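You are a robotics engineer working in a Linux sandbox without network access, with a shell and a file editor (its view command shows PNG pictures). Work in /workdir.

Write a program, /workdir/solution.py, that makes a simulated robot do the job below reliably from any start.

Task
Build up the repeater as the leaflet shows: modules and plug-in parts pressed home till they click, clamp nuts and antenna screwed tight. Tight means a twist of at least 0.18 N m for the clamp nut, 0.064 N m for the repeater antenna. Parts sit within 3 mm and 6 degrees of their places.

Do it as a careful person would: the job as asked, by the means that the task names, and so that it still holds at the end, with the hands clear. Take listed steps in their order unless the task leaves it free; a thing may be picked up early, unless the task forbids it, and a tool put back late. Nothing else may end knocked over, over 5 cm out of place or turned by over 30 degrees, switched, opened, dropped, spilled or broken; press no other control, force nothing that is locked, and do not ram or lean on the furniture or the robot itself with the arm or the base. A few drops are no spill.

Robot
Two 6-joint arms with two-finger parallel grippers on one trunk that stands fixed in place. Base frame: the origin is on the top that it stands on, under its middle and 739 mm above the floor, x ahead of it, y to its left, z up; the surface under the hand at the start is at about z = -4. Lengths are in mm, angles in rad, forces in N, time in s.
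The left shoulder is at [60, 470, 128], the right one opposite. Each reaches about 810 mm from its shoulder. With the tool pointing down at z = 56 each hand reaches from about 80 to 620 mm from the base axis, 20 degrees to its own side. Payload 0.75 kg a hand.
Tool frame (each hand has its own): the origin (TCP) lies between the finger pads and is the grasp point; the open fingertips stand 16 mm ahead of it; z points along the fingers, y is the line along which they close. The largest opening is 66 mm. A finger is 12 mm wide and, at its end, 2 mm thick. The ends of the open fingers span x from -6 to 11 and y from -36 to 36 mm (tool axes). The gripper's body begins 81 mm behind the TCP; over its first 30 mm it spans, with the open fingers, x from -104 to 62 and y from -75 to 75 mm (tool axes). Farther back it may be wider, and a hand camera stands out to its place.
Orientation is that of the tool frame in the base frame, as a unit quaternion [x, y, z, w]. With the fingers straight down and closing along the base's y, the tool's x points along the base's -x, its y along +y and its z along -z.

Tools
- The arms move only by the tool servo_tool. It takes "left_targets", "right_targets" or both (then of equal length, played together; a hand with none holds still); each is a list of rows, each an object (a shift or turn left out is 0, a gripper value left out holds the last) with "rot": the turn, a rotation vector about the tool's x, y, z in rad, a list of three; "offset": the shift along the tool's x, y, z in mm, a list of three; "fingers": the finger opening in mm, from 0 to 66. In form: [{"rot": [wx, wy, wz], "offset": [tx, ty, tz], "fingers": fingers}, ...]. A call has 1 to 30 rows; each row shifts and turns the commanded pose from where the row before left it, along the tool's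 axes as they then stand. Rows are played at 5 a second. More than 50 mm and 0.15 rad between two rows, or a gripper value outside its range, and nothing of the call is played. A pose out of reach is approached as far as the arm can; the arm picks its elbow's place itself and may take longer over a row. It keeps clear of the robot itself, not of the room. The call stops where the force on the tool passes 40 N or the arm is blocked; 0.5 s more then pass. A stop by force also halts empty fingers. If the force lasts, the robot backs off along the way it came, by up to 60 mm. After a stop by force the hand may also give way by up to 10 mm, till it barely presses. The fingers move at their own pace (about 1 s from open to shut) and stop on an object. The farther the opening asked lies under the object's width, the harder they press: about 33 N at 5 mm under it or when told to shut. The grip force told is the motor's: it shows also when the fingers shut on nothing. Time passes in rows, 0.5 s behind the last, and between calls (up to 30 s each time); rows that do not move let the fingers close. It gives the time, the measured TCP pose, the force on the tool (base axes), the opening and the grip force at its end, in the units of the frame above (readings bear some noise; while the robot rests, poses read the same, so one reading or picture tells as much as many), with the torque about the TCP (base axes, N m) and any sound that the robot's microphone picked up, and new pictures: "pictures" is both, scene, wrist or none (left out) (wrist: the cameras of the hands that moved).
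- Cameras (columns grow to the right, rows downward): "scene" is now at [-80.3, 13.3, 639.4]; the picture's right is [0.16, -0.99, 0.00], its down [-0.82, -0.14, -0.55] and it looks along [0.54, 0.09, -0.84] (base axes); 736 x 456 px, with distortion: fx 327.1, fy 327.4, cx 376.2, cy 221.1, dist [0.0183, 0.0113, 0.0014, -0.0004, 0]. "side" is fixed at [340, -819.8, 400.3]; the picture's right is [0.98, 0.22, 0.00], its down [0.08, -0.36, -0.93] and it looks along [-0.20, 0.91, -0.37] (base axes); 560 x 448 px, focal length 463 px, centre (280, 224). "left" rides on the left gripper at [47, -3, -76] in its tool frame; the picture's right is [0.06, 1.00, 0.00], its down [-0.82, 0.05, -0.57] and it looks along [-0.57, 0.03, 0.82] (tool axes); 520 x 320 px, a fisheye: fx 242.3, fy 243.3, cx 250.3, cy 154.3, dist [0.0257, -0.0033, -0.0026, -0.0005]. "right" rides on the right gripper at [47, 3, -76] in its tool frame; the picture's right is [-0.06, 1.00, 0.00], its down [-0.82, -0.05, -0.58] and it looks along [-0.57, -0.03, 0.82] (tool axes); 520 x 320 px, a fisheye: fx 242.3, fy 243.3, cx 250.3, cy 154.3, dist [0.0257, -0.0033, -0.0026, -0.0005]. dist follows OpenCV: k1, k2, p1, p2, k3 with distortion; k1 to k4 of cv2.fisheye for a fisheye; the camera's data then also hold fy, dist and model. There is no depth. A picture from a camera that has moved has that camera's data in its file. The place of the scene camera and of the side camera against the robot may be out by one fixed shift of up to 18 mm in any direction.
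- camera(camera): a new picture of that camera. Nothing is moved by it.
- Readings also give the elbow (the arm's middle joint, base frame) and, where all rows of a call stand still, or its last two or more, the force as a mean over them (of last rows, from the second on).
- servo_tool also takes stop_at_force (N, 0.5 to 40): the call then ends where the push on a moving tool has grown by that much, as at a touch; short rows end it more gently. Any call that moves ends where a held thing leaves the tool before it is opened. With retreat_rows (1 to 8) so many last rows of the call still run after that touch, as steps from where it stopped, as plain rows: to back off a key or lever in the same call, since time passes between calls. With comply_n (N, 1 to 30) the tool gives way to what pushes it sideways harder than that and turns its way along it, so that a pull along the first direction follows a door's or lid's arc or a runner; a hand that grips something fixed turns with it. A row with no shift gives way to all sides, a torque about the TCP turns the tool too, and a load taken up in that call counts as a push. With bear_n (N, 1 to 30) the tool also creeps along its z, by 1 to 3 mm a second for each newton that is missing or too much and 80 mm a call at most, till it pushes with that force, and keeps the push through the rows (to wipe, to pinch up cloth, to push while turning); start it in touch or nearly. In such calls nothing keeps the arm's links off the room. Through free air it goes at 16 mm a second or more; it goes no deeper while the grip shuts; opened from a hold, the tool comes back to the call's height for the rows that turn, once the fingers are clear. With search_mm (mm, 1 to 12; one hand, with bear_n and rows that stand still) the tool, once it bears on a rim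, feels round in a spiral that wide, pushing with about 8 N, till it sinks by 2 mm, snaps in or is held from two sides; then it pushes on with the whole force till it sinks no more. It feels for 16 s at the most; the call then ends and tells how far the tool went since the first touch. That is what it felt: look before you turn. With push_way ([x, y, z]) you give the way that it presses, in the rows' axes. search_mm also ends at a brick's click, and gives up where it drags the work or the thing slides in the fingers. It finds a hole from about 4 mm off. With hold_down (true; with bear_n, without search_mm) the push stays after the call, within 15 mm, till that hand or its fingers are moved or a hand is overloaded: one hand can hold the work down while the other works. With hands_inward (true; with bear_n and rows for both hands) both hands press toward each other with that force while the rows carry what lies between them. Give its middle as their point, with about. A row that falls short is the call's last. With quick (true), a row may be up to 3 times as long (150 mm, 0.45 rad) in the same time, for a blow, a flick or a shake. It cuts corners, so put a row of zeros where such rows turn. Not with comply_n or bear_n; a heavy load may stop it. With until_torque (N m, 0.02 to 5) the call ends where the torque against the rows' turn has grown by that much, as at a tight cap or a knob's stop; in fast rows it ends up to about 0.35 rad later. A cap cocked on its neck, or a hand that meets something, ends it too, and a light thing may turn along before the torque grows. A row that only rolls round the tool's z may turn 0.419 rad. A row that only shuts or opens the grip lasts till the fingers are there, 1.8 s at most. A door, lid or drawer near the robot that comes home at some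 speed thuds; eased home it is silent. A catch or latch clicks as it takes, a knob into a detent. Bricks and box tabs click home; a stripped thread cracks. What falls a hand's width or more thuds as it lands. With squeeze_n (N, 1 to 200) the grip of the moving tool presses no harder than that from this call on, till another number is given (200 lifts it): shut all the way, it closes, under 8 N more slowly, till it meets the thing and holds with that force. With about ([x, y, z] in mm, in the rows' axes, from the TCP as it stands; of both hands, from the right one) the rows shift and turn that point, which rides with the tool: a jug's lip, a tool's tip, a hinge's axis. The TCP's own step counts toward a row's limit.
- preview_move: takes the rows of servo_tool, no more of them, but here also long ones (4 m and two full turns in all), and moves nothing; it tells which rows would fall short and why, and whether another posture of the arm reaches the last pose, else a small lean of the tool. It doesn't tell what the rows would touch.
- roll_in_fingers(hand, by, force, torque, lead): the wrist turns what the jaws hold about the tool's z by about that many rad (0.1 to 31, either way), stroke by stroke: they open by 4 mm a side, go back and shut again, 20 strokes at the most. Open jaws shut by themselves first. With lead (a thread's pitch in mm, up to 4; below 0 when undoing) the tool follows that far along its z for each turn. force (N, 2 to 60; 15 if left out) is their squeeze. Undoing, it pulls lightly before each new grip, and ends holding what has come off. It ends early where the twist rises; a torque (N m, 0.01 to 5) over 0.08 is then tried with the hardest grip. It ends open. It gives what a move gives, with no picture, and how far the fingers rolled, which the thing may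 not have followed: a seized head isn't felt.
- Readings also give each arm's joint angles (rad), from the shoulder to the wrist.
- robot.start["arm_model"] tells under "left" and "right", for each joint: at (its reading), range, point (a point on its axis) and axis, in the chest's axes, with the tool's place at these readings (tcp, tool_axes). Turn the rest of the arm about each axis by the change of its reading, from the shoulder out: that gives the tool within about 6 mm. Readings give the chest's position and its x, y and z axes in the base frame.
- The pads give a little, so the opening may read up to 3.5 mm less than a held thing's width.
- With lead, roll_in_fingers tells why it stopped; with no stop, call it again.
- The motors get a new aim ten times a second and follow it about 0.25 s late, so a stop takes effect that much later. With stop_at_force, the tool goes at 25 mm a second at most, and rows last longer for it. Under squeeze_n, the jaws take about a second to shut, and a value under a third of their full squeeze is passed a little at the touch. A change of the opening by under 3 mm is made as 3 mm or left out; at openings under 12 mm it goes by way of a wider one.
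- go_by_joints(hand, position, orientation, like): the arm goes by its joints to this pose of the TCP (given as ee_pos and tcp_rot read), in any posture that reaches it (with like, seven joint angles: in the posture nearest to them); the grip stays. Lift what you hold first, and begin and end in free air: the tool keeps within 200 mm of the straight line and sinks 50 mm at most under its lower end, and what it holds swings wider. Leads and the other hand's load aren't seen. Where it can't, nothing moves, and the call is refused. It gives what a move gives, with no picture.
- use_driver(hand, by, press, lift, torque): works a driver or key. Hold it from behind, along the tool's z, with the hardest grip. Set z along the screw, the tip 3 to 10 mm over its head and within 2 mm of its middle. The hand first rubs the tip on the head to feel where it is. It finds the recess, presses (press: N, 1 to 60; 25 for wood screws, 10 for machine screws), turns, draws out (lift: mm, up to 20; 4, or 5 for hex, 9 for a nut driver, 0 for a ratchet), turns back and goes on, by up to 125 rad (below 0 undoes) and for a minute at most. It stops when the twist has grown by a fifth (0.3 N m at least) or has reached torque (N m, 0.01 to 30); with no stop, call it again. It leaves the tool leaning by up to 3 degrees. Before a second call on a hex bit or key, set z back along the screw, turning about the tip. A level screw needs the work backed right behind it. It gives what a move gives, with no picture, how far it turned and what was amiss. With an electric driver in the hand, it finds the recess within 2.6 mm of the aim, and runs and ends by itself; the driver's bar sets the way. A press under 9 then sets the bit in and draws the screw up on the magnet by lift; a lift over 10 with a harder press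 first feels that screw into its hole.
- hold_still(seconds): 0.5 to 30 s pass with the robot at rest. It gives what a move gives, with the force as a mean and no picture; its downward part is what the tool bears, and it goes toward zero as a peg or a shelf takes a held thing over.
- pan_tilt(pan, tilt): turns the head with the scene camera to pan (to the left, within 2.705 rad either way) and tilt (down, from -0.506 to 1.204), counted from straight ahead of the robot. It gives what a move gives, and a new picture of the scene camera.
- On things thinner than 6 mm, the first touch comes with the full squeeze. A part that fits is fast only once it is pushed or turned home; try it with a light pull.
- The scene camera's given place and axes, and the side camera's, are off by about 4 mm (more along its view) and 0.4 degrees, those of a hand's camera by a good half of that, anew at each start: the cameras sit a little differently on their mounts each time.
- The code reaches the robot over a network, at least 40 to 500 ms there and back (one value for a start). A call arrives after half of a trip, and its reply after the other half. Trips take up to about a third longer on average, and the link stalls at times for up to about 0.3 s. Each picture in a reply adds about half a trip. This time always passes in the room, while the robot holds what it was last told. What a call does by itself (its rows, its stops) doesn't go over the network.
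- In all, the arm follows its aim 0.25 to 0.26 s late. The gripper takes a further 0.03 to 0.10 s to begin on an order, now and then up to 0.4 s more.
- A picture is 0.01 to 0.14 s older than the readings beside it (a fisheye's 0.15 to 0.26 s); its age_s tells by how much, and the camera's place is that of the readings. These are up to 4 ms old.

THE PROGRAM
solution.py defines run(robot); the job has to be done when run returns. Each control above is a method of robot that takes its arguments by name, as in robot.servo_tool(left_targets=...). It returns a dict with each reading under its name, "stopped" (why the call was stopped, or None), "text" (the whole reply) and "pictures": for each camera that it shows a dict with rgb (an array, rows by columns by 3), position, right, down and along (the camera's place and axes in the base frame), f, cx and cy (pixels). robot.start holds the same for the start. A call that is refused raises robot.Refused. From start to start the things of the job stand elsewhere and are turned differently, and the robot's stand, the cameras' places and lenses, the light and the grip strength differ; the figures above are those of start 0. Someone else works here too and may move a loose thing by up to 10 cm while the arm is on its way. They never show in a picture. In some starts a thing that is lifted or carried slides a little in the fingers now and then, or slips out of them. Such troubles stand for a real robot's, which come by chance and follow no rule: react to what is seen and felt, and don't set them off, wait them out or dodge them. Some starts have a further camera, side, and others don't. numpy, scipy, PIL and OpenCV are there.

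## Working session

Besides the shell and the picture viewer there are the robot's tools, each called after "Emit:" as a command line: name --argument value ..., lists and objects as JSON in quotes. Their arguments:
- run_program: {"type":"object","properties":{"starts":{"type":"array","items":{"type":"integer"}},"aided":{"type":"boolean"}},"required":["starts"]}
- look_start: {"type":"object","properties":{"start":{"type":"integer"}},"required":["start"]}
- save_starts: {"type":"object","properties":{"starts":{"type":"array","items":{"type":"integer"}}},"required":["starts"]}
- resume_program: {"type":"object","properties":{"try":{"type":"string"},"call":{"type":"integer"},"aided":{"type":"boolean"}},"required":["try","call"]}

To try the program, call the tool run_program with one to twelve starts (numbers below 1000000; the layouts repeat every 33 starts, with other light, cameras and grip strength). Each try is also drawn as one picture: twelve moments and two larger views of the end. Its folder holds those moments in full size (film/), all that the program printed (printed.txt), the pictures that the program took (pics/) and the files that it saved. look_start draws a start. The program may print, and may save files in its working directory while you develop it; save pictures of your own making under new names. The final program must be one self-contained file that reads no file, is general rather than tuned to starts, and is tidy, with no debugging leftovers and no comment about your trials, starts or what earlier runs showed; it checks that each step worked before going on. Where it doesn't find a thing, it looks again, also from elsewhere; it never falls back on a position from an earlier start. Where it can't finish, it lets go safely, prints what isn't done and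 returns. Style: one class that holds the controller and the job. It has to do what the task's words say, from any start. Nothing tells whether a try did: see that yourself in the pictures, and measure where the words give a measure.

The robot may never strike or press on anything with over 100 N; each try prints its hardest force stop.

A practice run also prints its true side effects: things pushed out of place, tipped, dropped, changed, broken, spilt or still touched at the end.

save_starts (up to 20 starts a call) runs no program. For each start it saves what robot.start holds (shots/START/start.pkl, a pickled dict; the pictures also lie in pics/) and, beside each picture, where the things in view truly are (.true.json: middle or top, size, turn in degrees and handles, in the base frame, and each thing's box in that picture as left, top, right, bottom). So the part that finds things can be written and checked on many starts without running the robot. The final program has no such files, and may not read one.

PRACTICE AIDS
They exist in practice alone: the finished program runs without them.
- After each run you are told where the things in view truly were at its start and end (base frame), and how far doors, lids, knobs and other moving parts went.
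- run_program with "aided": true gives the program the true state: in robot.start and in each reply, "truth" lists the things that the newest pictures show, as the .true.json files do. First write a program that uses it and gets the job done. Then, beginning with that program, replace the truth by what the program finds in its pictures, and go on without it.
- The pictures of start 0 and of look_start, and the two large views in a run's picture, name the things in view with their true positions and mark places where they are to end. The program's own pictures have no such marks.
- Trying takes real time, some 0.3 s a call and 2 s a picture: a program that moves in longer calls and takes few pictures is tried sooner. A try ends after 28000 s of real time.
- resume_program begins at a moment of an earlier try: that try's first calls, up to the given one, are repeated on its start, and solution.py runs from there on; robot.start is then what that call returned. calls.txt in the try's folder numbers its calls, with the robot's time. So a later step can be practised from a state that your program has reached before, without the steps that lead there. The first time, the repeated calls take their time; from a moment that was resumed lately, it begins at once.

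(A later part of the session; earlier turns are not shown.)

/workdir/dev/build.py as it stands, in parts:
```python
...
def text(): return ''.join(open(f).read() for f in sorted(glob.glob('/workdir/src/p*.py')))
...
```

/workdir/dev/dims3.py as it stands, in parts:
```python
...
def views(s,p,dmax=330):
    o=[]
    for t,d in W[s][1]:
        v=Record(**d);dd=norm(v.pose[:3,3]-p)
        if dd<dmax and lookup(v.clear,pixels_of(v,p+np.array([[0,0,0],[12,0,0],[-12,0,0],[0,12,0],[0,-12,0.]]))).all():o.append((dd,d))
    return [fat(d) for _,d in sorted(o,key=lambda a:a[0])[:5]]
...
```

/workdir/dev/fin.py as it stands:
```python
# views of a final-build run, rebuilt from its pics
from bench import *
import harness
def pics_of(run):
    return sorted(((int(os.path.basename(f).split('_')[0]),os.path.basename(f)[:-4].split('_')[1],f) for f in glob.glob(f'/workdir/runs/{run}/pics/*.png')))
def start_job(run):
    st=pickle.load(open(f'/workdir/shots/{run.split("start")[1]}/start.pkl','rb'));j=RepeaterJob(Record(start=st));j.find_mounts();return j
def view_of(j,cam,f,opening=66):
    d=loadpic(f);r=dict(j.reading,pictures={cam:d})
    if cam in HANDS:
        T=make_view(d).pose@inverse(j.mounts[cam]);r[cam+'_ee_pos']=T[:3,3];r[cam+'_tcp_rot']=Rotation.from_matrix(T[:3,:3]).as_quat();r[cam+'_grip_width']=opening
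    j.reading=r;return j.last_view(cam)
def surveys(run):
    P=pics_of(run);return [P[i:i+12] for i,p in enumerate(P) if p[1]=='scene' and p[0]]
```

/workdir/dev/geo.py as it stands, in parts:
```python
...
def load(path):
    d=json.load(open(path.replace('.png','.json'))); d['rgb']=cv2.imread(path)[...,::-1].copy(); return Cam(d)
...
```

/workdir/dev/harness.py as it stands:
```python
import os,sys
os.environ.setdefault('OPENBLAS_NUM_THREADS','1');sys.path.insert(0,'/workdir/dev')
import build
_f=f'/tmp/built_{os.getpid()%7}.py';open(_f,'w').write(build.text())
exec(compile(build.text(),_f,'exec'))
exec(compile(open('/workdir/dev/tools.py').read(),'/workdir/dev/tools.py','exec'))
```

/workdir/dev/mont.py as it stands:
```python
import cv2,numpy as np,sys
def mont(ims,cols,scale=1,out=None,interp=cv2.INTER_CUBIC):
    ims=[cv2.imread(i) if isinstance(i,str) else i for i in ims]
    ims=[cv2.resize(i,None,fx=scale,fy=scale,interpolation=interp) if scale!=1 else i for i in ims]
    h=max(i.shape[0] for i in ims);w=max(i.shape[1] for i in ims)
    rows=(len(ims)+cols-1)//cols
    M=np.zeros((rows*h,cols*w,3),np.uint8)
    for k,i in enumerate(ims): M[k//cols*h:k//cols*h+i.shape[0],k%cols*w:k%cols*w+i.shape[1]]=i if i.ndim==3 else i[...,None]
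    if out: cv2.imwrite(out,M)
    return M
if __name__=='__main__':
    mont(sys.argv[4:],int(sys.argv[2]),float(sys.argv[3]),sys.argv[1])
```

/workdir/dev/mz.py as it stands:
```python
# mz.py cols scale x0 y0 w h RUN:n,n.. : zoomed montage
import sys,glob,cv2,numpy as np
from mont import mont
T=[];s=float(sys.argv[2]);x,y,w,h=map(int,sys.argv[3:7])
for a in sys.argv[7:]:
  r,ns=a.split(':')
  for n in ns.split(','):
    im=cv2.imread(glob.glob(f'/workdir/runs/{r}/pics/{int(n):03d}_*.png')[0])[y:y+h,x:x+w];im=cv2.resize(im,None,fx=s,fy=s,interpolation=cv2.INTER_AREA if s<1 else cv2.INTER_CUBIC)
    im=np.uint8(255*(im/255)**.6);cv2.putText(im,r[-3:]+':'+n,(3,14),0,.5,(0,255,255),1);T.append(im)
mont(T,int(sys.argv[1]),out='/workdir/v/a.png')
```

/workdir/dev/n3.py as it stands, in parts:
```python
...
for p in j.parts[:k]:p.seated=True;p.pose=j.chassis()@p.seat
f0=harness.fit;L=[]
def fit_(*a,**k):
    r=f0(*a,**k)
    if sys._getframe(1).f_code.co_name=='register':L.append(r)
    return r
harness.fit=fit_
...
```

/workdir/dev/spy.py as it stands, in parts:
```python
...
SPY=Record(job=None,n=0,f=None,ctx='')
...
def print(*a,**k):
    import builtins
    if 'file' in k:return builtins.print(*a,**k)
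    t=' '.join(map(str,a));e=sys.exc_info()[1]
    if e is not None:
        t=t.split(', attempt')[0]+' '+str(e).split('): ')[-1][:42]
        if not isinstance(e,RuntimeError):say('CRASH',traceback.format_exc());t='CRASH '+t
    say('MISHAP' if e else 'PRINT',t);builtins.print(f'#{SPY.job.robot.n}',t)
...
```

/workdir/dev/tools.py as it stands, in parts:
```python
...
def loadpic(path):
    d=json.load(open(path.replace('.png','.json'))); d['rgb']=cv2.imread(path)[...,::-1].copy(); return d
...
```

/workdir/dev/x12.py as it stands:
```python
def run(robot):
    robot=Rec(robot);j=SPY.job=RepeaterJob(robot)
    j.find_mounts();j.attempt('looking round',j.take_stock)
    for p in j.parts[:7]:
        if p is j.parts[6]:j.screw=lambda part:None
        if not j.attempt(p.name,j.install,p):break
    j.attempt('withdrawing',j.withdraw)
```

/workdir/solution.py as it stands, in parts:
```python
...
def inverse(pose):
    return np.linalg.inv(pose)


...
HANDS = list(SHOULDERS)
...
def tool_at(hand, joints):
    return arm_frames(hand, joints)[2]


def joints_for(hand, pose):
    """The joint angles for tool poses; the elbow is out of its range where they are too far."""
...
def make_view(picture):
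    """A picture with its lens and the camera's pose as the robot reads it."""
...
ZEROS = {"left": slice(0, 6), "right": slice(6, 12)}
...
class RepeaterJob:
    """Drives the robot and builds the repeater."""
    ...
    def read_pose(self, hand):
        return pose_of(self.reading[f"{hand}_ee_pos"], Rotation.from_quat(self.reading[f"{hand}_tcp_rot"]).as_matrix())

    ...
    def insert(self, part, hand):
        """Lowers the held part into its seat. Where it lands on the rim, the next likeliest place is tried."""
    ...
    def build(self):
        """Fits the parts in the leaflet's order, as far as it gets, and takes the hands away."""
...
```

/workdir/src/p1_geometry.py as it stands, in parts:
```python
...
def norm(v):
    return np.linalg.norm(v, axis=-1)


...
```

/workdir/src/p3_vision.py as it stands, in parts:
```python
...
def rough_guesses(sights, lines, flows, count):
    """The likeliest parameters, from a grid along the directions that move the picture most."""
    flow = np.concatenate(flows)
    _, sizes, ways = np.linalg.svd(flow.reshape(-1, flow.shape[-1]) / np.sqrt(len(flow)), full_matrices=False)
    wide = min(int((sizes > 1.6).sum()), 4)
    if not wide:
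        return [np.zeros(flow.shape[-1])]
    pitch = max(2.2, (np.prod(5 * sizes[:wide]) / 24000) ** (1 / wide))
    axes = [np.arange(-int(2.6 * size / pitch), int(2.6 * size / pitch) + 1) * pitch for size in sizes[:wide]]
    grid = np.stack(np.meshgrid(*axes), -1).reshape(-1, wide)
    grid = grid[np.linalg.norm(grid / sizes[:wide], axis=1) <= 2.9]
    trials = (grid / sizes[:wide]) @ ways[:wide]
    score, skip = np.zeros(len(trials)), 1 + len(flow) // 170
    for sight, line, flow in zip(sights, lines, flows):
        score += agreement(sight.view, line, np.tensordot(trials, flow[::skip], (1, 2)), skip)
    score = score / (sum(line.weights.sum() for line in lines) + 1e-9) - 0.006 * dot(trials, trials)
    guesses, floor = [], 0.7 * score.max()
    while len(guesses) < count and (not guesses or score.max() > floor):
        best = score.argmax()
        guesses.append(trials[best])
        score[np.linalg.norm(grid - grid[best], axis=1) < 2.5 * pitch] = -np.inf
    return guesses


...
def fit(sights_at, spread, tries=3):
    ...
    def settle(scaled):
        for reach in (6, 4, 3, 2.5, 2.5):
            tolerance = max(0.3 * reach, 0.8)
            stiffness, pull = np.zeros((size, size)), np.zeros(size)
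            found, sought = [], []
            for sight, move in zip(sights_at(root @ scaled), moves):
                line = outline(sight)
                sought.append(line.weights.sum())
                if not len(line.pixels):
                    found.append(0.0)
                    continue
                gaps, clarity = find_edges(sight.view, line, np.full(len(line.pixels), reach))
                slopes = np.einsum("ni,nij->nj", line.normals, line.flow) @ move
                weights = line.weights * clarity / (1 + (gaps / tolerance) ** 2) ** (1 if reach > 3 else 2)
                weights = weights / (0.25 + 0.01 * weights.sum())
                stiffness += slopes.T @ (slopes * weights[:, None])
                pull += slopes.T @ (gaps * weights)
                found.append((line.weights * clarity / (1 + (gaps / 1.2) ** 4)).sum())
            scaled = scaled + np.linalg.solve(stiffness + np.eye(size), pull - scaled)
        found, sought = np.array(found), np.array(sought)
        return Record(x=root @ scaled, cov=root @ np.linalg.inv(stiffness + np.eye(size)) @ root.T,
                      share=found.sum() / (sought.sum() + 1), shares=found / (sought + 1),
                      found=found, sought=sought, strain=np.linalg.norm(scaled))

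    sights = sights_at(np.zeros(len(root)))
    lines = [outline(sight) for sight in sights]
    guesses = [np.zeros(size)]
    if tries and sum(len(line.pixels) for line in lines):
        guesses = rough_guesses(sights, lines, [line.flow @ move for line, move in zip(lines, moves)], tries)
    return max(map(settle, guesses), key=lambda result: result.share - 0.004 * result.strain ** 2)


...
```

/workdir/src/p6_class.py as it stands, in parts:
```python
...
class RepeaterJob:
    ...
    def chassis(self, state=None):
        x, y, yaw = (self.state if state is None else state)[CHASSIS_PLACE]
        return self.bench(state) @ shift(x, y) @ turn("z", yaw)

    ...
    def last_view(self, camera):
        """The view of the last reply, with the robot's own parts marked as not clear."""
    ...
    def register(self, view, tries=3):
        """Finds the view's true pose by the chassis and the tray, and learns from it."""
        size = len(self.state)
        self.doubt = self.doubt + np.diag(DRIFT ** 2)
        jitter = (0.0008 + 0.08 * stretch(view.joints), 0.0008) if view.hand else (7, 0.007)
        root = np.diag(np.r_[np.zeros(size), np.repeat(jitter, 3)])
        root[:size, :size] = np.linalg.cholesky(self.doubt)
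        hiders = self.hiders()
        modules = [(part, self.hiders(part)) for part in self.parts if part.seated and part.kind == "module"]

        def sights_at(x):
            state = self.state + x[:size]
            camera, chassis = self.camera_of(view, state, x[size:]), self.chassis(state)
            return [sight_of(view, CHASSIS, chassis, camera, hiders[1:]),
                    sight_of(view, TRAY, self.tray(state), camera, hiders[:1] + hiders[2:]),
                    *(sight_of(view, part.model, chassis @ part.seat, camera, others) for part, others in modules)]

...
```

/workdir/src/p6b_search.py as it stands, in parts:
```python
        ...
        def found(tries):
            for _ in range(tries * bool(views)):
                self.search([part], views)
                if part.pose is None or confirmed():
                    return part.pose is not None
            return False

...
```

```bash
cd /workdir/dev && cat > rp.py <<'EOF'
# rp.py RUN last_pic [N:kind[:k] ...]: re-executes a final-build run offline, serving its pictures in order; logs to /tmp/rp_START/dbg.txt
# N:stop:k / N:left:k = the k-th move after picture N is stopped (left: the part is gone); N:miss = fingers shut on nothing; N:noclick
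import os,sys
os.environ.setdefault('OPENBLAS_NUM_THREADS','1');sys.path.insert(0,'/workdir/dev')
import glob,build
RUN,LAST=sys.argv[1],int(sys.argv[2]);INJ={int(a.split(':')[0]):a.split(':')[1:] for a in sys.argv[3:]}
exec(compile(build.text() if os.environ.get('SRC') else open(f'/workdir/runs/{RUN}/solution.py').read(),f'/workdir/runs/{RUN}/solution.py','exec'))
exec(open('/workdir/dev/spy.py').read())
out=f'/tmp/rp_{RUN[-3:]}';os.makedirs(out,exist_ok=True);os.chdir(out)
P=sorted((int(os.path.basename(f).split('_')[0]),os.path.basename(f)[:-4].split('_')[1],f) for f in glob.glob(f'/workdir/runs/{RUN}/pics/*.png'));P=[p for p in P if p[0]]
def frame(name):
    f=sys._getframe()
    while f and not(f.f_code.co_name==name and 'self' in f.f_locals):f=f.f_back
    return f.f_locals if f else None
class Fake:
    class Refused(Exception):pass
    def __init__(s):
        s.start=s.last=pickle.load(open(f'/workdir/shots/{RUN.split("start")[1]}/start.pkl','rb'));s.n=0;s.k=0;s.out=open('dbg.txt','w')
    def say(s,*a):print(f'#{s.n} 0',*a,file=s.out,flush=True)
    def pose(s,r,hand,T):r[hand+'_ee_pos']=T[:3,3];r[hand+'_tcp_rot']=Rotation.from_matrix(T[:3,:3]).as_quat()
    def serve(s,r,cam):
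        s.n,c,f=P.pop(0);s.k=0
        if c!=cam:s.say('DIVERGED',cam,c);os._exit(0)
        if s.n>LAST:os._exit(0)
        r['pictures']={c:loadpic(f)}
        if c in HANDS:s.pose(r,c,make_view(r['pictures'][c]).pose@inverse(M0[c]))
    def go_by_joints(s,**k):return dict(s.last,stopped=None,text='')
    def pan_tilt(s,**k):r=dict(s.last,stopped=None,text='');s.serve(r,'scene');return r
    def servo_tool(s,**k):
        j=SPY.job;hand='left' if 'left_targets' in k else 'right';rows=k[hand+'_targets'];r=s.last=dict(s.last,stopped=None,text='');s.k+=1;inj=INJ.get(s.n,[''])
        s.pose(r,hand,tool_at(hand,j.goals[hand]-j.state[ZEROS[hand]]))
        if 'fingers' in rows[0]:
            w=rows[0]['fingers']
            if w==0 and frame('pick') and inj[0]!='miss':w=frame('pick')['move'].width-1
            if w==0 and frame('stroke'):w=frame('stroke')['part'].grasps.widths[0]
            r[hand+'_grip_width']=w
        if inj[0] in('stop','left') and s.k==int(inj[1]):
            r['stopped']='injected'
            if inj[0]=='left':r[hand+'_grip_width']=0
            return r
        if frame('push_home') and not frame('check_ends') and inj[0]!='noclick':r['text']='heard: snap'
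        if frame('sink'):s.pose(r,hand,tool_at(hand,joints_for(hand,frame('sink')['pose'])-j.state[ZEROS[hand]]))
        if 'until_torque' in k and frame('screw')['count']>6:r['stopped']='torque'
        if k.get('pictures')=='wrist':s.serve(r,hand)
        return r
j=SPY.job=RepeaterJob(Fake());M0={h:inverse(j.read_pose(h))@make_view(j.reading['pictures'][h]).pose for h in HANDS};j.build()
EOF
for r in 049_start541 048_start523; do ls ../runs/$r/pics | grep png | awk -F'[_.]' '$1>0 && $1<=200 {printf "%s%s ",$1+0,substr($2,1,1)}'; echo; grep go_by ../runs/$r/calls.txt | head -8 | cut -d' ' -f1 | tr '\n' ' '; echo; done
(timeout 500 python rp.py 049_start541 400 & timeout 500 python rp.py 048_start523 440; wait); for s in 541 523; do grep -E "BEGIN|MISHAP|DIVERGED|CRASH" /tmp/rp_$s/dbg.txt | cut -c1-100 | head -12; done
```

```text
8s 9r 10r 12r 13r 15r 19l 21l 22l 24l 25l 27l 28l 31l 34l 39l 42l 52l 57l 60l 61l 65l 69l 80l 81l 82l 87l 90l 98l 102l 105l 106l 109l 114l 123l 124l 127l 134l 137l 145l 149l 151l 153l 156l 160l 175l 177l 178l 182l 183l 191l 195l 198l 
1 4 144 189 304 310 330 611 
8s 9r 11r 13r 14r 16r 21l 25l 26l 28l 29l 31l 32l 35l 37l 42l 45l 54l 59l 61l 62l 66l 71l 80l 82l 83l 88l 89l 98l 102l 105l 106l 110l 115l 122l 125l 126l 130l 132l 133l 136l 141l 149l 152l 153l 158l 161l 163l 166l 170l 172l 181l 186l 188l 189l 193l 197l 
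1 3 126 234 317 323 342 490 
#0 0 BEGIN looking round
#27 0 BEGIN power module
#69 0 BEGIN receiver module
#114 0 BEGIN control module
#160 0 BEGIN transmitter module
#221 0 BEGIN clamp bar
#238 0 MISHAP clamp bar it has slid too far in the fingers
#241 0 DIVERGED right left
#0 0 BEGIN looking round
#31 0 BEGIN power module
#71 0 BEGIN receiver module
#110 0 MISHAP receiver module it has slid too far in the fingers
#141 0 BEGIN control module
#158 0 MISHAP control module it has slid too far in the fingers
#197 0 BEGIN transmitter module
#240 0 BEGIN clamp bar
#268 0 BEGIN left clamp nut
#390 0 BEGIN right clamp nut
```

```bash
cd /workdir/dev && cat > rl.sh <<'EOF'
#!/bin/bash
# rl.sh START FROM TO [regex]: log of an offline replay
awk -F'[# ]' -v a=$2 -v b=$3 '$2>=a && $2<=b' /tmp/rp_$1/dbg.txt | grep -E "${4:-.}" | sed 's/  */ /g;s/\[ /[/g;s/ \]/]/g;s/\.0\([],]\)/\1/g;s/\([^0-9]\)0\.\([0-9]\)/\1.\2/g;s/^\(#[0-9]*\) 0/\1/;s/, /,/g' | cut -c1-${W:-150}
EOF
chmod +x rl.sh; ./rl.sh 523 296 440 "register|miss|grip|SLID|PLAN"; ./rl.sh 541 114 241 "inspect|PLAN|grip|SLID|MISHAP|approach|check_seat" | cut -c1-60
```

```text
#296 SLID .56/58 [.1 0. -.1 .5 -0. -0.]
#296 PLAN left clamp nut left w25 c.2 g.0 -22>-22 seat
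#310 grip .67/49 [0. -.6 -.3 -.1 -.1 0.]
#311 register True [0,.94,.95,.88,.75,.84] [0,38,30,53,60,43] [-0. -.3 -.2 -.1 .1 -.1] [.1 .7 .1 0. .2 -0.]
#311 grip .92/50 [.1 .2 .4 -.1 -.2 0.]
#312 register True [0,.92,.91,.84,.56,.72] [0,24,31,38,46,37] [-.2 -.2 -.5 -0. .1 -0.] [.1 .7 0. 0. .2 -0.]
#312 grip .91/50 [.1 .2 .4 -.2 -.3 0.]
#315 register True [0,.92,.88,.83,.75,.73] [0,20,19,31,33,28] [-.2 -.2 -.2 -0. .1 -0.] [0. .6 0. 0. .2 -0.]
#315 grip .92/50 [.1 .2 .4 -.5 -.3 -0.]
#315 miss [.3 .2 6.6 -.3 -0. .3] [.2 -.1 -.2] IN aim [0. 0.] lag [.3 .3 2.1]
#319 register True [0,.96,.95,.86,.88,.66] [0,45,37,46,49,53] [-.1 -.1 -0. -0. 0. -0.] [.1 .7 0. 0. .2 0.]
#321 register True [0,0,.94,.84,.55,0] [0,0,94,38,3,0] [.2 .3 -.1 0. -0. 0.] [.2 .6 -0. 0. .2 0.]
#390 register True [.7,0,.88,.75,.69,0] [10,0,96,37,2,0] [.5 -.1 -1. .1 -0. 0.] [-.1 .4 0. -0. .2 0.]
#393 register True [0,.97,0,0,0,0] [0,71,0,0,0,0] [1. -.4 1.7 .2 -.1 -.2] [-.1 .3 0. -.1 .2 0.]
#394 register True [.66,.97,.29,.29,.69,.91] [7,60,10,10,13,36] [.4 0. .5 .1 -0. -0.] [-.2 .4 0. -.1 .2 .1]
#394 PLAN right clamp nut right w25 c.0 g.0 -7>-7 seat
#400 grip .81/57 [-.2 -.4 .5 -.2 -.1 0.]
#402 register True [0,.97,0,.78,.77,.76] [0,81,0,11,28,29] [-.5 .2 -1.7 -.2 .1 .2] [-.6 .7 0. 0. 0. .1]
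#402 SLID .71/57 [-.1 -.5 .5 .5 -.1 0.]
#403 register True [0,.98,0,.64,.77,.68] [0,72,0,9,32,39] [-.3 .2 -.9 -.1 .1 .1] [-.7 .8 -0. .1 0. .1]
#403 SLID .71/57 [-0. -0. .1 .3 -.1 0.]
#406 register True [0,.97,0,.7,.74,.65] [0,69,0,10,34,42] [-.1 .1 -.6 -.1 0. 0.] [-.6 .8 -.1 .1 -0. .1]
#406 grip .68/57 [-0. -0. 0. 0. -.1 -0.]
#406 miss [-1.5 -3.2 8.2 .4 .5 .3] [-.3 -.1 .3] out aim [0. 0.] lag [-1.2 -3.4 3.7]
#411 register True [0,.97,0,.72,.74,.69] [0,69,0,10,34,43] [-.1 0. -.5 -.1 0. 0.] [-.6 .8 -.1 .1 -0. .1]
#411 grip .69/57 [-0. -0. 0. .2 -.1 -0.]
#411 miss [-.9 -4.3 8.2 .2 .6 .1] [-.3 -.1 .3] out aim [0. 0.] lag [-1.4 -5.9 1.7]
#416 register True [0,.98,0,.73,.74,.66] [0,67,0,9,33,40] [.1 -0. -.3 -0. 0. 0.] [-.5 .8 -.1 .1 -0. .1]
#416 grip .68/57 [-0. 0. -0. .3 -0. 0.]
#416 miss [-.1 -2.3 8.1 .2 .2 .3] [-.3 -.1 .3] out aim [0. 0.] lag [-1.2 -5.6 1.4]
#422 register True [0,.98,0,.73,.74,.65] [0,71,0,8,34,42] [0. 0. -.1 -0. 0. 0.] [-.5 .8 -.1 .1 -.1 .1]
#422 grip .69/57 [-.1 -0. .1 .2 -0. 0.]
#422 miss [1.1 -3.6 8.2 .1 .3 .2] [-.3 -.1 .3] out aim [.2 .5] lag [-0. -8.6 1.1]
#427 register True [0,.97,0,.72,.75,.68] [0,73,0,10,34,44] [.2 -0. -.1 -0. -0. -0.] [-.4 .7 -.1 .1 -.1 .1]
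#427 grip .68/57 [-0. .1 .1 .4 -.1 0.]
#427 miss [-.8 -4.7 8. .4 0. .1] [-.3 -.1 .3] out aim [-.2 0.] lag [-.9 -11. 1.1]
#432 register True [0,.97,0,.64,.79,.69] [0,69,0,5,32,33] [.1 -0. 0. 0. -0. -0.] [-.4 .7 -.1 .1 -.1 .1]
#432 grip .78/56 [.5 2. .6 -.2 .1 -0.]
#432 miss [1.4 2.3 8.2 -.7 .4 .1] [-.3 -.1 .3] out aim [.2 1.] lag [-.1 -8.1 .4]
#437 register True [.31,.97,0,.75,.71,.71] [10,73,0,14,42,51] [-.2 .1 -.3 -0. 0. 0.] [-.3 .6 -.2 0. -0. .1]
#437 grip .76/56 [.5 2. .6 -0. .2 0.]
#437 miss [-2.3 -6.8 8. .4 0. .5] [-.3 -.1 .3] out aim [-.5 -.5] lag [-2. -14.1 .8]
#114 check_seat .88/132 [.6 .6 10.7 0. .1 -.2]
#123 inspect control module left .91 False [-462. 65. 16.] [
#124 inspect control module left .90 True [-463. 64. 16.] [1
#124 PLAN control module left w60 c5.2 g.0 -49>40 [-260. 0. 
#127 approach .88/177 [-460.1 83.9 4.2 31.4 -86.5 31.7]
#134 grip .90/132 [.6 1.4 -.9 -.8 .1 -.3]
#137 grip .83/131 [.4 1.3 -1. -.9 .1 -.2]
#137 PLAN control module left w32 c.6 g.0 50>-40 seat
#145 approach .85/151 [-255.4 15.1 48.3 -53.5 -89.3 90.2]
#149 SLID .84/167 [-.3 17.1 3.8 -.6 .5 .5]
#151 grip .84/167 [.1 -.1 0. -.1 .1 0.]
#153 SLID .82/147 [.2 -.8 -2. -4.8 -.2 -.3]
#156 grip .90/147 [.1 .1 .2 .2 -0. -.1]
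#160 check_seat .88/176 [.2 .6 13. .8 -.2 .1]
#175 inspect transmitter module left .99 False [-281. 176. 1
#177 inspect transmitter module left .97 True [-281. 176. 16
#177 PLAN transmitter module left w60 c9.3 g.0 -20>-20 [-240
#178 approach .99/106 [-386.5 187.1 3.8 115.5 -21.3 116.1]
#182 grip .92/109 [1. -.6 -.2 .2 -.5 -0.]
#183 grip .94/109 [.8 -.7 -.2 .4 -.6 0.]
#183 PLAN transmitter module left w60 c5.2 g.0 -40>50 [-240.
#191 approach .87/151 [-345.7 24.8 4.2 -111.6 -28.9 -111.1]
#195 grip .74/146 [-1. -.1 -.4 -.1 -.6 0.]
#198 SLID .86/166 [-3.4 4.1 -.5 -.1 -.7 0.]
#198 PLAN transmitter module left w32 c.6 g.0 50>-40 seat
#205 approach .88/145 [-315.3 70.2 48.3 -2.2 -126. 127.]
#210 grip .83/132 [-.1 -.8 .5 -.1 -.1 -0.]
#212 grip .85/132 [0. -.9 .7 -0. -.1 -0.]
#213 grip .84/131 [.1 -1.1 .7 -.2 -.1 -.1]
#216 grip .86/131 [0. -1.1 .7 -.2 -.1 -.1]
#221 check_seat .88/118 [.1 .2 13.2 .1 .1 -.3]
#236 inspect clamp bar left .95 True [-42. -170. 18.] [0. 0.
#236 PLAN clamp bar left w16 c.0 g.0 -10>-10 seat
#237 approach .93/27 [-42.5 -218.4 -58.3 -1. .6 -159.8]
#238 SLID .01/32 [-0. -.1 .2 0. 0. .1]
#238 MISHAP clamp bar it has slid too far in the fingers
#240 inspect clamp bar left .96 True [-41. -169. 18.] [-0. 0
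#240 PLAN clamp bar right w16 c.5 g.0 -31>-30 seat
```

```bash
cd /workdir/dev && python - <<'EOF'
s=open('rp.py').read()
s=s.replace("""        if k.get('pictures')=='wrist':s.serve(r,hand)
""","""        if k.get('pictures')=='wrist':
            goal=r[hand+'_ee_pos'];s.serve(r,hand)
            while frame('approach') and norm(goal-r[hand+'_ee_pos'])>25:
                s.say('SKIPPED');j.reading=r;j.register(j.last_view(hand));s.serve(r,hand)
""")
open('rp.py','w').write(s)
EOF
timeout 500 python rp.py 049_start541 400;  ./rl.sh 541 140 400 "register|miss|PLAN|SKIP|MISHAP|DIV" | sed 's/register True//' | cut -c1-130
```

```text
#151  [.81,.96,.9,.87] [35,50,106,62] [.4 0. .1 -.1 .1 .2] [-.8 .6 -.4 .2 .1 -0.]
#153  [.84,.94,.87,.79] [74,47,95,106] [.1 -.2 .2 0. -.1 -.2] [-.9 .3 -.3 .1 .1 -0.]
#156  [.71,.95,.9,.78] [75,38,60,123] [-.1 -.1 -.3 .1 -0. -.1] [-1. .2 -.2 0. .1 -0.]
#156 miss [-.2 -.5 20.3 .2 -.1 -.1] [-.4 1. -.4] IN aim [0. 0.] lag [-.4 -.6 1.1]
#160  [.9,.95,.92,.83] [132,54,108,130] [.2 0. -.1 0. -0. -0.] [-1. .2 -.2 -.1 0. -0.]
#175 -few [0,0,0,0,0] [0,0,0,0,0] [0. 0. 0. 0. 0. 0.] [-1. .2 -.2 -.1 0. -0.]
#177 -few [0,0,0,0,0] [0,0,0,0,0] [0. 0. 0. 0. 0. 0.] [-1. .2 -.2 -.1 0. -0.]
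#177 PLAN transmitter module left w60 c9.3 g.0 -20>-20 [-240. 40. 16.]
#183 PLAN transmitter module left w60 c5.2 g.0 -40>50 [-240. 40. 60.]
#198 PLAN transmitter module left w32 c.6 g.0 50>-40 seat
#212  [.75,.95,.87,.86,.76] [6,46,55,78,15] [-.1 -0. .3 -0. -0. -0.] [-1. .4 -.1 -.1 -.1 -0.]
#213  [.61,.96,.8,.83,.63] [6,57,50,64,58] [0. .1 1.5 0. -.1 -.1] [-.8 -0. -.1 -.4 -0. -0.]
#216  [0,.97,.72,.8,.7] [0,62,32,42,98] [-0. -.1 -.6 -0. .1 0.] [-.7 .1 -0. -.4 -.1 -0.]
#216 miss [-.1 .1 18.9 -.1 -.1 .2] [-.4 1. -.4] IN aim [0. 0.] lag [.1 .5 .7]
#221  [.82,.96,.91,.9,.72] [9,67,61,141,111] [-0. -.1 -.3 -0. 0. 0.] [-.7 .2 0. -.5 -.1 -0.]
#236 -few [.8,0,.7,.82,0,0] [47,0,12,10,0,0] [-.3 0. -.3 0. .1 -.1] [-.7 .5 -.1 -.5 -.1 -0.]
#236 PLAN clamp bar left w16 c.0 g.0 -10>-10 seat
#237 SKIPPED
#237  [.88,0,.86,.84,.64,.58] [77,0,56,48,47,38] [.2 1. -.3 .1 .1 .1] [-.8 .5 -.1 -.5 -.2 -.1]
#238 SKIPPED
#238  [.73,.95,.71,0,.83,.75] [86,20,30,0,68,106] [.4 .3 -0. -0. -0. .1] [-.6 .7 -.1 -.5 -.2 -.1]
#240 SKIPPED
#240 -few [.82,0,0,0,0,0] [5,0,0,0,0,0] [0. 0. 0. 0. 0. 0.] [-.6 .7 -.1 -.5 -.2 -.1]
#241 SKIPPED
#241  [.89,0,.88,.85,.66,.53] [71,0,56,48,47,38] [.1 -.1 .1 -0. -0. -0.] [-.7 .6 -.1 -.5 -.2 -.1]
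#247  [.23,.55,0,.83,.81,.64] [12,16,0,89,68,5] [-.5 -.3 -.5 0. .1 .1] [-.9 1.1 -.2 -.5 -.3 -.1]
#248  [.21,.57,0,.78,.77,.45] [12,17,0,98,62,2] [-0. -.2 -.2 0. -0. 0.] [-1. 1.1 -.2 -.5 -.3 -.1]
#252  [.82,.66,0,.7,.76,.67] [14,16,0,115,45,15] [-.1 0. .4 .1 -0. 0.] [-1.2 1.1 -.2 -.5 -.4 -.1]
#252 miss [.6 -.7 9.5 -.3 .2 -.3] [-.4 1. -.4] IN aim [0. 0.] lag [.2 -.7 -1.2]
#256  [0,.75,0,.89,.82,.78] [0,34,0,103,77,22] [-.2 -.4 -1.2 .1 .1 -0.] [-1.2 1.3 -.2 -.6 -.4 -.1]
#268 -few [0,.95,0,0,0,0] [0,21,0,0,0,0] [0. 0. 0. 0. 0. 0.] [-1.2 1.3 -.2 -.6 -.4 -.1]
#269 -few [0,.83,0,0,0,0] [0,10,0,0,0,0] [0. 0. 0. 0. 0. 0.] [-1.2 1.3 -.2 -.6 -.4 -.1]
#269 PLAN left clamp nut right w25 c4.0 g.0 -0>0 [60. -240. 7.]
#275 PLAN left clamp nut left w25 c.2 g.0 -22>-22 seat
#291  [.4,.82,.88,.86,.71,.8] [6,42,35,35,29,21] [-.3 -.4 -.3 .1 0. -.1] [-1.3 1.2 -.2 -.7 -.4 -.1]
#292  [0,.81,.85,.8,.69,.7] [0,28,31,11,10,11] [-.2 -0. .2 .1 0. -0.] [-1.4 1.2 -.2 -.7 -.3 -.1]
#296  [.3,.8,.91,.88,.77,.8] [6,22,47,9,8,8] [-.2 -.1 .5 0. -0. -0.] [-1.5 1.2 -.2 -.7 -.3 -.1]
#296 miss [.3 -.8 5.8 -.2 -.3 .3] [-.4 1. -.4] IN aim [0. 0.] lag [-.3 .3 1.2]
#300  [0,.84,.96,.94,.83,.74] [0,47,58,17,16,16] [-.2 0. 0. .1 0. -0.] [-1.3 1.3 -.2 -.7 -.4 -.1]
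#302  [0,0,.92,.87,0,0] [0,0,92,35,0,0] [.2 .3 0. 0. -0. 0.] [-1.3 1.3 -.2 -.7 -.4 -.1]
#371  [0,0,.92,.87,0,0] [0,0,95,33,0,0] [.1 .1 -.4 .1 0. 0.] [-1.3 1.3 -.2 -.8 -.4 -.1]
#376  [0,.96,0,0,0,0] [0,82,0,0,0,0] [-.5 .6 1.2 -.1 -.1 -.1] [-1.3 1.4 -.2 -.6 -.1 -0.]
#377  [.64,.96,0,0,0,.75] [5,106,0,0,0,23] [-1.3 0. -.5 -.1 .1 .1] [-1.4 1.4 -.2 -.3 .3 0.]
#377 PLAN right clamp nut right w25 c.0 g.0 -7>-7 seat
#385  [0,.96,0,0,0,.62] [0,103,0,0,0,22] [.7 -.1 .3 .1 -.2 0.] [-1. .9 -.3 -.1 0. .1]
#386  [0,.97,0,0,0,.81] [0,103,0,0,0,27] [.4 -0. .4 0. -0. -0.] [-.9 .8 -.3 0. -0. .1]
#389  [0,.97,0,0,0,.74] [0,103,0,0,0,27] [.2 .1 .3 0. -0. -0.] [-.9 .7 -.3 .1 -.1 .1]
#389 miss [-0. 4.2 10.2 .5 .1 .1] [-1.1 -.5 .1] out aim [0. 0.] lag [.2 4. 5.9]
#394  [0,.97,0,0,0,.69] [0,102,0,0,0,24] [.2 .1 .2 0. -0. -0.] [-.8 .6 -.3 .1 -.1 .1]
#394 miss [1.2 4.8 10.4 -0. .5 -0.] [-1.1 -.5 .1] out aim [0. 0.] lag [1.6 6.3 3.]
#399  [0,.97,0,0,0,.69] [0,104,0,0,0,30] [.1 -.1 0. -0. 0. -0.] [-.8 .6 -.2 .2 -.2 .1]
#399 miss [-.9 2.8 10.1 .2 -0. .1] [-1.1 -.5 .1] out aim [0. 0.] lag [-0. 5.8 2.8]
```

```bash
cd /workdir/runs && for a in "049_start541 383 460" "049_start541 570 586" "049_start541 289 301" "048_start523 400 477"; do set -- $a; awk -v a=$2 -v b=$3 '$1>=a&&$1<=b{printf "%s:%.1f ",$1,$2-t} {t=$2}' $1/calls.txt; echo; echo; done; cd ../dev; timeout 500 python rp.py 049_start541 590;  ./rl.sh 541 400 590 "miss|PLAN|SKIP|MISHAP|DIV" | cut -c1-110
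```

```text
383:1.1 384:1.6 385:1.1 386:1.3 387:1.4 388:1.2 389:1.6 390:1.0 391:1.4 392:1.4 393:1.1 394:1.8 395:1.2 396:1.2 397:1.2 398:1.1 399:1.6 400:1.3 401:1.1 402:1.1 403:1.2 404:1.7 405:1.2 406:1.3 407:1.4 408:1.1 409:1.8 410:1.1 411:1.4 412:0.9 413:3.8 414:1.3 415:1.1 416:1.0 417:1.6 418:1.7 419:5.5 420:5.1 421:4.8 422:4.8 423:4.7 424:6.9 425:4.0 426:3.8 427:1.2 428:2.4 429:1.2 430:2.1 431:4.1 432:3.7 433:1.7 434:1.5 435:1.2 436:1.8 437:1.1 438:1.4 439:1.2 440:1.2 441:1.7 442:1.1 443:1.2 444:1.2 445:1.2 446:1.8 447:1.1 448:1.2 449:1.1 450:1.2 451:1.6 452:1.0 453:1.4 454:1.4 455:1.1 456:1.8 457:1.1 458:1.1 459:1.2 460:1.2 

570:1.0 571:1.0 572:2.7 573:6.8 574:2.9 575:1.0 576:1.3 577:1.0 578:3.1 579:1.0 580:1.2 581:3.1 582:1.0 583:1.2 584:4.3 585:1.6 586:3.2 

289:3.2 290:1.0 291:1.2 292:4.7 293:1.2 294:3.1 295:1.0 296:1.2 297:3.9 298:1.2 299:3.3 300:1.0 301:1.2 

400:2.2 401:2.0 402:1.6 403:1.6 404:1.6 405:2.0 406:1.8 407:1.6 408:1.6 409:1.6 410:2.2 411:1.7 412:1.7 413:1.4 414:1.8 415:2.2 416:1.7 417:1.6 418:1.6 419:1.6 420:2.0 421:1.8 422:1.5 423:1.5 424:5.0 425:1.9 426:1.6 427:1.5 428:1.6 429:2.2 430:6.3 431:6.2 432:4.4 433:4.2 434:5.2 435:4.3 436:1.9 437:2.8 438:1.9 439:2.4 440:6.9 441:2.3 442:2.2 443:1.6 444:2.2 445:2.1 446:1.4 447:1.6 448:3.2 449:5.2 450:4.7 451:5.5 452:5.4 453:3.3 454:1.4 455:1.6 456:1.4 457:4.0 458:1.4 459:1.6 460:3.6 461:1.4 462:1.8 463:4.8 464:1.6 465:3.6 466:1.4 467:2.0 468:5.2 469:1.6 470:3.7 471:1.4 472:1.6 473:4.4 474:1.6 475:3.6 476:1.4 477:1.6 

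#404 miss [.8 6.9 10.1 .2 -0. -.1] [-1.1 -.5 .1] out aim [-.2 -.5] lag [1.4 11.7 2.8]
#409 miss [.5 4.2 10.2 .7 .2 0.] [-1.1 -.5 .1] out aim [.5 .8] lag [1.3 9.3 3.]
#415 miss [-2. 4.8 10.2 .3 .2 0.] [-1.1 -.5 .1] out aim [-.5 -.8] lag [-.3 13. 2.6]
#420 miss [2.7 6.9 10. .3 .3 -0.] [-1.1 -.5 .1] out aim [.5 .8] lag [2.6 14.9 2.9]
#425 miss [.1 6. 9.9 -.1 -0. .2] [-1.1 -.5 .1] out aim [-.5 -1.] lag [2.1 17.5 2.7]
#430 miss [1.4 2.1 9.7 .7 -.3 -.1] [-1.1 -.5 .1] out aim [.8 1.] lag [2.4 12.9 2.4]
#435 miss [1.5 4.7 10. .2 0. -.2] [-1.1 -.5 .1] out aim [-.8 -1.] lag [4.4 18. 2.6]
#440 miss [-1.2 4. 10. 0. .2 -.2] [-1.1 -.5 .1] out aim [-.8 .5] lag [3.3 17.6 2.5]
#445 miss [.1 .2 6.9 .6 -.6 -.1] [-1.1 -.5 .1] IN aim [.8 -.8] lag [2.1 16.9 .5]
#460 MISHAP right clamp nut it does not stand in its seat
#469 DIVERGED right left
```

```bash
cd /workdir/dev && cat > n5.py <<'EOF'
# n5.py: one register from a slightly shifted chassis state
from fin import *
np.set_printoptions(precision=1,suppress=True)
rng=np.random.default_rng(0)
for run,snap,n in(('049_start541',377,385),('048_start523',394,402)):
    j=start_job(run);d=pickle.load(open(f'/tmp/rp_{run[-3:]}/snap/{snap}.pkl','rb'))
    for p,q in zip(j.parts,d.pop('parts')):vars(p).update(q)
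    d.pop('held');vars(j).update(d);s0,d0=j.state.copy(),j.doubt.copy();_,cam,f=[p for p in pics_of(run) if p[0]==n][0];a=j.parts[6];a.pose=None
    def go(dx):
        j.state,j.doubt=s0.copy(),d0.copy();j.state[28:30]+=dx
        for p in j.parts:
            if p.seated:p.pose=j.chassis()@p.seat
        v=view_of(j,cam,f,24);j.register(v);return inverse(v.pose)@j.chassis()@a.seat
    T=go(0)
    print(run,[(dx,(inverse(T)@go(np.array(dx)))[:2,3].round(1).tolist()) for dx in((0,.5),(0,1),(0,1.5),(0,2),(-1,1),(-1,0),(1.5,0),(0,-1.5),(0,-2.5),(1.5,-1.5))])
EOF
python n5.py
```

```text
049_start541 [((0, 0.5), [0.2, 3.6]), ((0, 1), [0.2, 3.6]), ((0, 1.5), [0.2, 3.7]), ((0, 2), [0.1, 3.8]), ((-1, 1), [-1.6, 3.6]), ((-1, 0), [-0.2, 0.1]), ((1.5, 0), [-0.3, 0.6]), ((0, -1.5), [-0.1, -0.7]), ((0, -2.5), [-0.2, -0.9]), ((1.5, -1.5), [0.4, -0.7])]
048_start523 [((0, 0.5), [0.0, 0.2]), ((0, 1), [-0.2, 0.3]), ((0, 1.5), [-0.2, 0.5]), ((0, 2), [-0.3, 0.6]), ((-1, 1), [-0.5, 0.4]), ((-1, 0), [-0.3, 0.1]), ((1.5, 0), [3.0, 0.3]), ((0, -1.5), [-1.6, 1.2]), ((0, -2.5), [1.9, -3.7]), ((1.5, -1.5), [3.3, -3.0])]
```

```bash
cd /workdir/dev && python - <<'EOF'
s=open('n5.py').read()
s=s.replace("rng=np.random.default_rng(0)","""f0=harness.fit;L=[]
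def fit_(*a,**k):r=f0(*a,**k);L.append(r);return r
harness.fit=fit_
def tell():
    s=' | '.join('%d/%d t%d %.2f s%.1f'%(r.found.sum()-r.found[1],r.sought.sum()-r.sought[1],r.found[1],r.share,r.strain) for r in L);L.clear();return s""")
s=s[:s.index("    print(run,")]+"""    print(run,tell(),np.sqrt(np.diag(d0))[28:]*[10,10,573,10,10,573])
    for dx in((0,.5),(0,1),(0,2),(-1,1),(-1,0),(1.5,0),(0,-1.5),(0,-2.5),(1.5,-1.5)):print(dx,(inverse(T)@go(np.array(dx)))[:2,3],tell())
"""
open('n5.py','w').write(s)
EOF
python n5.py
```

```text
Traceback (most recent call last):
  File "/workdir/dev/n5.py", line 19, in <module>
    print(run,tell(),np.sqrt(np.diag(d0))[28:]*[10,10,573,10,10,573])
              ~~~~^^
  File "/workdir/dev/n5.py", line 8, in tell
    s=' | '.join('%d/%d t%d %.2f s%.1f'%(r.found.sum()-r.found[1],r.sought.sum()-r.sought[1],r.found[1],r.share,r.strain) for r in L);L.clear();return s
  File "/workdir/dev/n5.py", line 8, in <genexpr>
    s=' | '.join('%d/%d t%d %.2f s%.1f'%(r.found.sum()-r.found[1],r.sought.sum()-r.sought[1],r.found[1],r.share,r.strain) for r in L);L.clear();return s
                                                       ~~~~~~~^^^
IndexError: index 1 is out of bounds for axis 0 with size 1
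```

```bash
cd /workdir/dev && sed -i 's/ for r in L);L.clear/ for r in L if len(r.found)>1);L.clear/' n5.py && python n5.py
```

```text
049_start541 14/21 t99 0.91 s3.6 [5.7 7.6 1.6 5.  5.3 1.4]
(0, 0.5) [0.2 3.6] 19/27 t77 0.73 s4.9
(0, 1) [0.2 3.6] 19/27 t83 0.78 s4.7
(0, 2) [0.1 3.8] 20/27 t93 0.87 s4.2
(-1, 1) [-1.6  3.6] 16/27 t82 0.75 s4.4
(-1, 0) [-0.2  0.1] 6/21 t98 0.84 s4.2
(1.5, 0) [-0.3  0.6] 5/24 t98 0.80 s3.1 | 19/21 t99 0.95 s3.2
(0, -1.5) [-0.1 -0.7] 17/21 t99 0.94 s3.5
(0, -2.5) [-0.2 -0.9] 17/21 t96 0.91 s3.9
(1.5, -1.5) [ 0.4 -0.7] 17/21 t98 0.92 s3.2
048_start523 54/67 t80 0.90 s5.7 [5.6 7.7 1.6 5.2 5.7 1.4]
(0, 0.5) [0.  0.2] 52/67 t80 0.89 s5.1
(0, 1) [-0.2  0.3] 54/67 t80 0.90 s5.1
(0, 2) [-0.3  0.6] 53/66 t80 0.89 s4.9
(-1, 1) [-0.5  0.4] 54/66 t80 0.90 s4.2
(-1, 0) [-0.3  0.1] 54/66 t80 0.90 s5.0
(1.5, 0) [3.  0.3] 41/68 t79 0.80 s4.2
(0, -1.5) [-1.5  1.2] 14/60 t79 0.66 s3.7 | 43/72 t79 0.80 s2.8
(0, -2.5) [ 1.9 -3.7] 27/52 t79 0.79 s3.1
(1.5, -1.5) [ 3.3 -3. ] 17/55 t79 0.71 s3.1 | 43/73 t79 0.80 s2.8
```

```bash
cd /workdir
cd dev && cat > n6.py <<'EOF'
# n6.py RUN snap pic: rate of false locks of one register, by variant
from fin import *
np.set_printoptions(precision=1,suppress=True)
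run,snap,n=sys.argv[1],int(sys.argv[2]),int(sys.argv[3])
j=start_job(run);d=pickle.load(open(f'/tmp/rp_{run[-3:]}/snap/{snap}.pkl','rb'))
for p,q in zip(j.parts,d.pop('parts')):vars(p).update(q)
d.pop('held');vars(j).update(d);s0,d0=j.state.copy(),j.doubt.copy();_,cam,f=[p for p in pics_of(run) if p[0]==n][0];a=j.parts[6];a.pose=None
src=build.text()
def variant(*subs):
    s=src
    for o,w in subs:assert o in s,o;s=s.replace(o,w)
    g={};exec(s,g);return g['RepeaterJob'].register
RET="    return max(map(settle, guesses), key=lambda result: result.share - 0.004 * result.strain ** 2)"
def again(k,c):return (RET,f"""    merit=lambda result: result.share - 0.004 * result.strain ** 2
    best=max(map(settle, guesses), key=merit)
    return max([best,*map(settle,np.linalg.lstsq(root,best.x,rcond=None)[0]+{c}*np.random.default_rng(0).standard_normal(({k},size)))],key=merit)""")
BAR=('part.seated and part.kind == "module"]','part.seated and part.kind in("module","bar")]')
FINE=("int((sizes > 1.6).sum()), 4)","int((sizes > 0.85).sum()), 4)")
V={'now':variant(),'again4':variant(again(4,.8)),'bar':variant(BAR),'bar+again':variant(BAR,again(3,.8)),'narrow':variant(("(6, 4, 3, 2.5, 2.5)","(4, 4, 3, 2.5, 2.5)"))}
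def go(reg,dx):
    j.state,j.doubt=s0+dx,d0.copy()
    for p in j.parts:
        if p.seated:p.pose=j.chassis()@p.seat
    v=view_of(j,cam,f,24);reg(j,v);return inverse(v.pose)@j.chassis()@a.seat
T=go(V['now'],0*s0);D=np.random.default_rng(1).standard_normal((40,34))@np.linalg.cholesky(d0).T*1.3
for k,reg in V.items():
    t=time.time();E=np.array([(inverse(T)@go(reg,dx))[:3,3] for dx in D]);e=norm(E[:,:2]-np.median(E[:,:2],0))
    print(run,k,'>1:',(e>1).sum(),'>2:',(e>2).sum(),'median',np.median(E,0),'%.2fs'%((time.time()-t)/40))
EOF
(python n6.py 049_start541 377 385 > /tmp/a.txt & python n6.py 048_start523 394 402 > /tmp/b.txt; wait); cat /tmp/a.txt /tmp/b.txt
```

```text
049_start541 now >1: 40 >2: 15 median [0.  1.6 0.9] 0.07s
049_start541 again4 >1: 7 >2: 5 median [-0.2 -0.1  0.1] 0.33s
049_start541 bar >1: 14 >2: 14 median [ 0.3 -0.1  0.6] 0.09s
049_start541 bar+again >1: 15 >2: 14 median [ 0.4 -0.2  0.6] 0.19s
049_start541 narrow >1: 17 >2: 16 median [-0.   3.3  1.3] 0.08s
048_start523 now >1: 13 >2: 6 median [ 0.2  0.  -0.1] 0.09s
048_start523 again4 >1: 8 >2: 6 median [-0.1 -0.2  0.5] 0.25s
048_start523 bar >1: 8 >2: 0 median [ 0.5  0.1 -0.1] 0.12s
048_start523 bar+again >1: 6 >2: 0 median [ 0.4 -0.   0.3] 0.26s
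048_start523 narrow >1: 23 >2: 5 median [ 1.3  0.2 -0.8] 0.09s
```

```bash
cd /workdir/dev && ls /tmp/rp_541/snap /tmp/rp_523/snap | tr '\n' ' '; sed -i "s/,'narrow':variant((\"(6, 4, 3, 2.5, 2.5)\",\"(4, 4, 3, 2.5, 2.5)\"))//" n6.py; (for a in "275 291" "377 616" "377 571"; do python n6.py 049_start541 $a; done > /tmp/a.txt & for a in "296 311" "394 494" "394 406"; do python n6.py 048_start523 $a; done > /tmp/b.txt; wait); echo; cat /tmp/a.txt /tmp/b.txt; python mz.py 3 0.8 0 0 520 320 049_start541:291,616,571 048_start523:311,494,406
```

```text
/tmp/rp_523/snap: 0.pkl 125.pkl 141.pkl 152.pkl 163.pkl 172.pkl 197.pkl 209.pkl 217.pkl 240.pkl 253.pkl 268.pkl 282.pkl 296.pkl 31.pkl 35.pkl 390.pkl 394.pkl 45.pkl 71.pkl 82.pkl 89.pkl  /tmp/rp_541/snap: 0.pkl 114.pkl 124.pkl 137.pkl 160.pkl 177.pkl 183.pkl 198.pkl 221.pkl 236.pkl 240.pkl 256.pkl 269.pkl 27.pkl 275.pkl 31.pkl 371.pkl 377.pkl 42.pkl 69.pkl 81.pkl 90.pkl 
049_start541 now >1: 0 >2: 0 median [-0.  0.  0.] 0.09s
049_start541 again4 >1: 0 >2: 0 median [-0.  0.  0.] 0.28s
049_start541 bar >1: 0 >2: 0 median [-0.2  0.1  0.2] 0.10s
049_start541 bar+again >1: 0 >2: 0 median [-0.2  0.1  0.2] 0.26s
049_start541 now >1: 0 >2: 0 median [ 0.  -0.   0.1] 0.08s
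049_start541 again4 >1: 0 >2: 0 median [0.  0.  0.3] 0.25s
049_start541 bar >1: 0 >2: 0 median [-0.1  0.1  0.3] 0.10s
049_start541 bar+again >1: 0 >2: 0 median [-0.1  0.2  0.4] 0.26s
049_start541 now >1: 2 >2: 0 median [-0.   0.1  0.1] 0.08s
049_start541 again4 >1: 2 >2: 0 median [-0.1  0.   0.1] 0.20s
049_start541 bar >1: 0 >2: 0 median [0.1 0.7 0.4] 0.09s
049_start541 bar+again >1: 1 >2: 0 median [0.1 0.7 0.4] 0.19s
048_start523 now >1: 0 >2: 0 median [-0.1  0.1  0. ] 0.09s
048_start523 again4 >1: 0 >2: 0 median [-0.1  0.1  0. ] 0.29s
048_start523 bar >1: 0 >2: 0 median [-0.2  0.1  0.2] 0.10s
048_start523 bar+again >1: 0 >2: 0 median [-0.2  0.1  0.2] 0.27s
048_start523 now >1: 0 >2: 0 median [-0.   0.1  0.1] 0.07s
048_start523 again4 >1: 0 >2: 0 median [-0.   0.1  0. ] 0.22s
048_start523 bar >1: 0 >2: 0 median [0.2 0.1 0.3] 0.09s
048_start523 bar+again >1: 0 >2: 0 median [0.1 0.1 0.3] 0.21s
048_start523 now >1: 22 >2: 1 median [-0.2  0.1  0.4] 0.14s
048_start523 again4 >1: 11 >2: 2 median [-0.5 -0.1  1.6] 0.32s
048_start523 bar >1: 21 >2: 2 median [-0.1  0.1  0.5] 0.15s
048_start523 bar+again >1: 14 >2: 0 median [-0.3 -0.5  1.8] 0.28s
```

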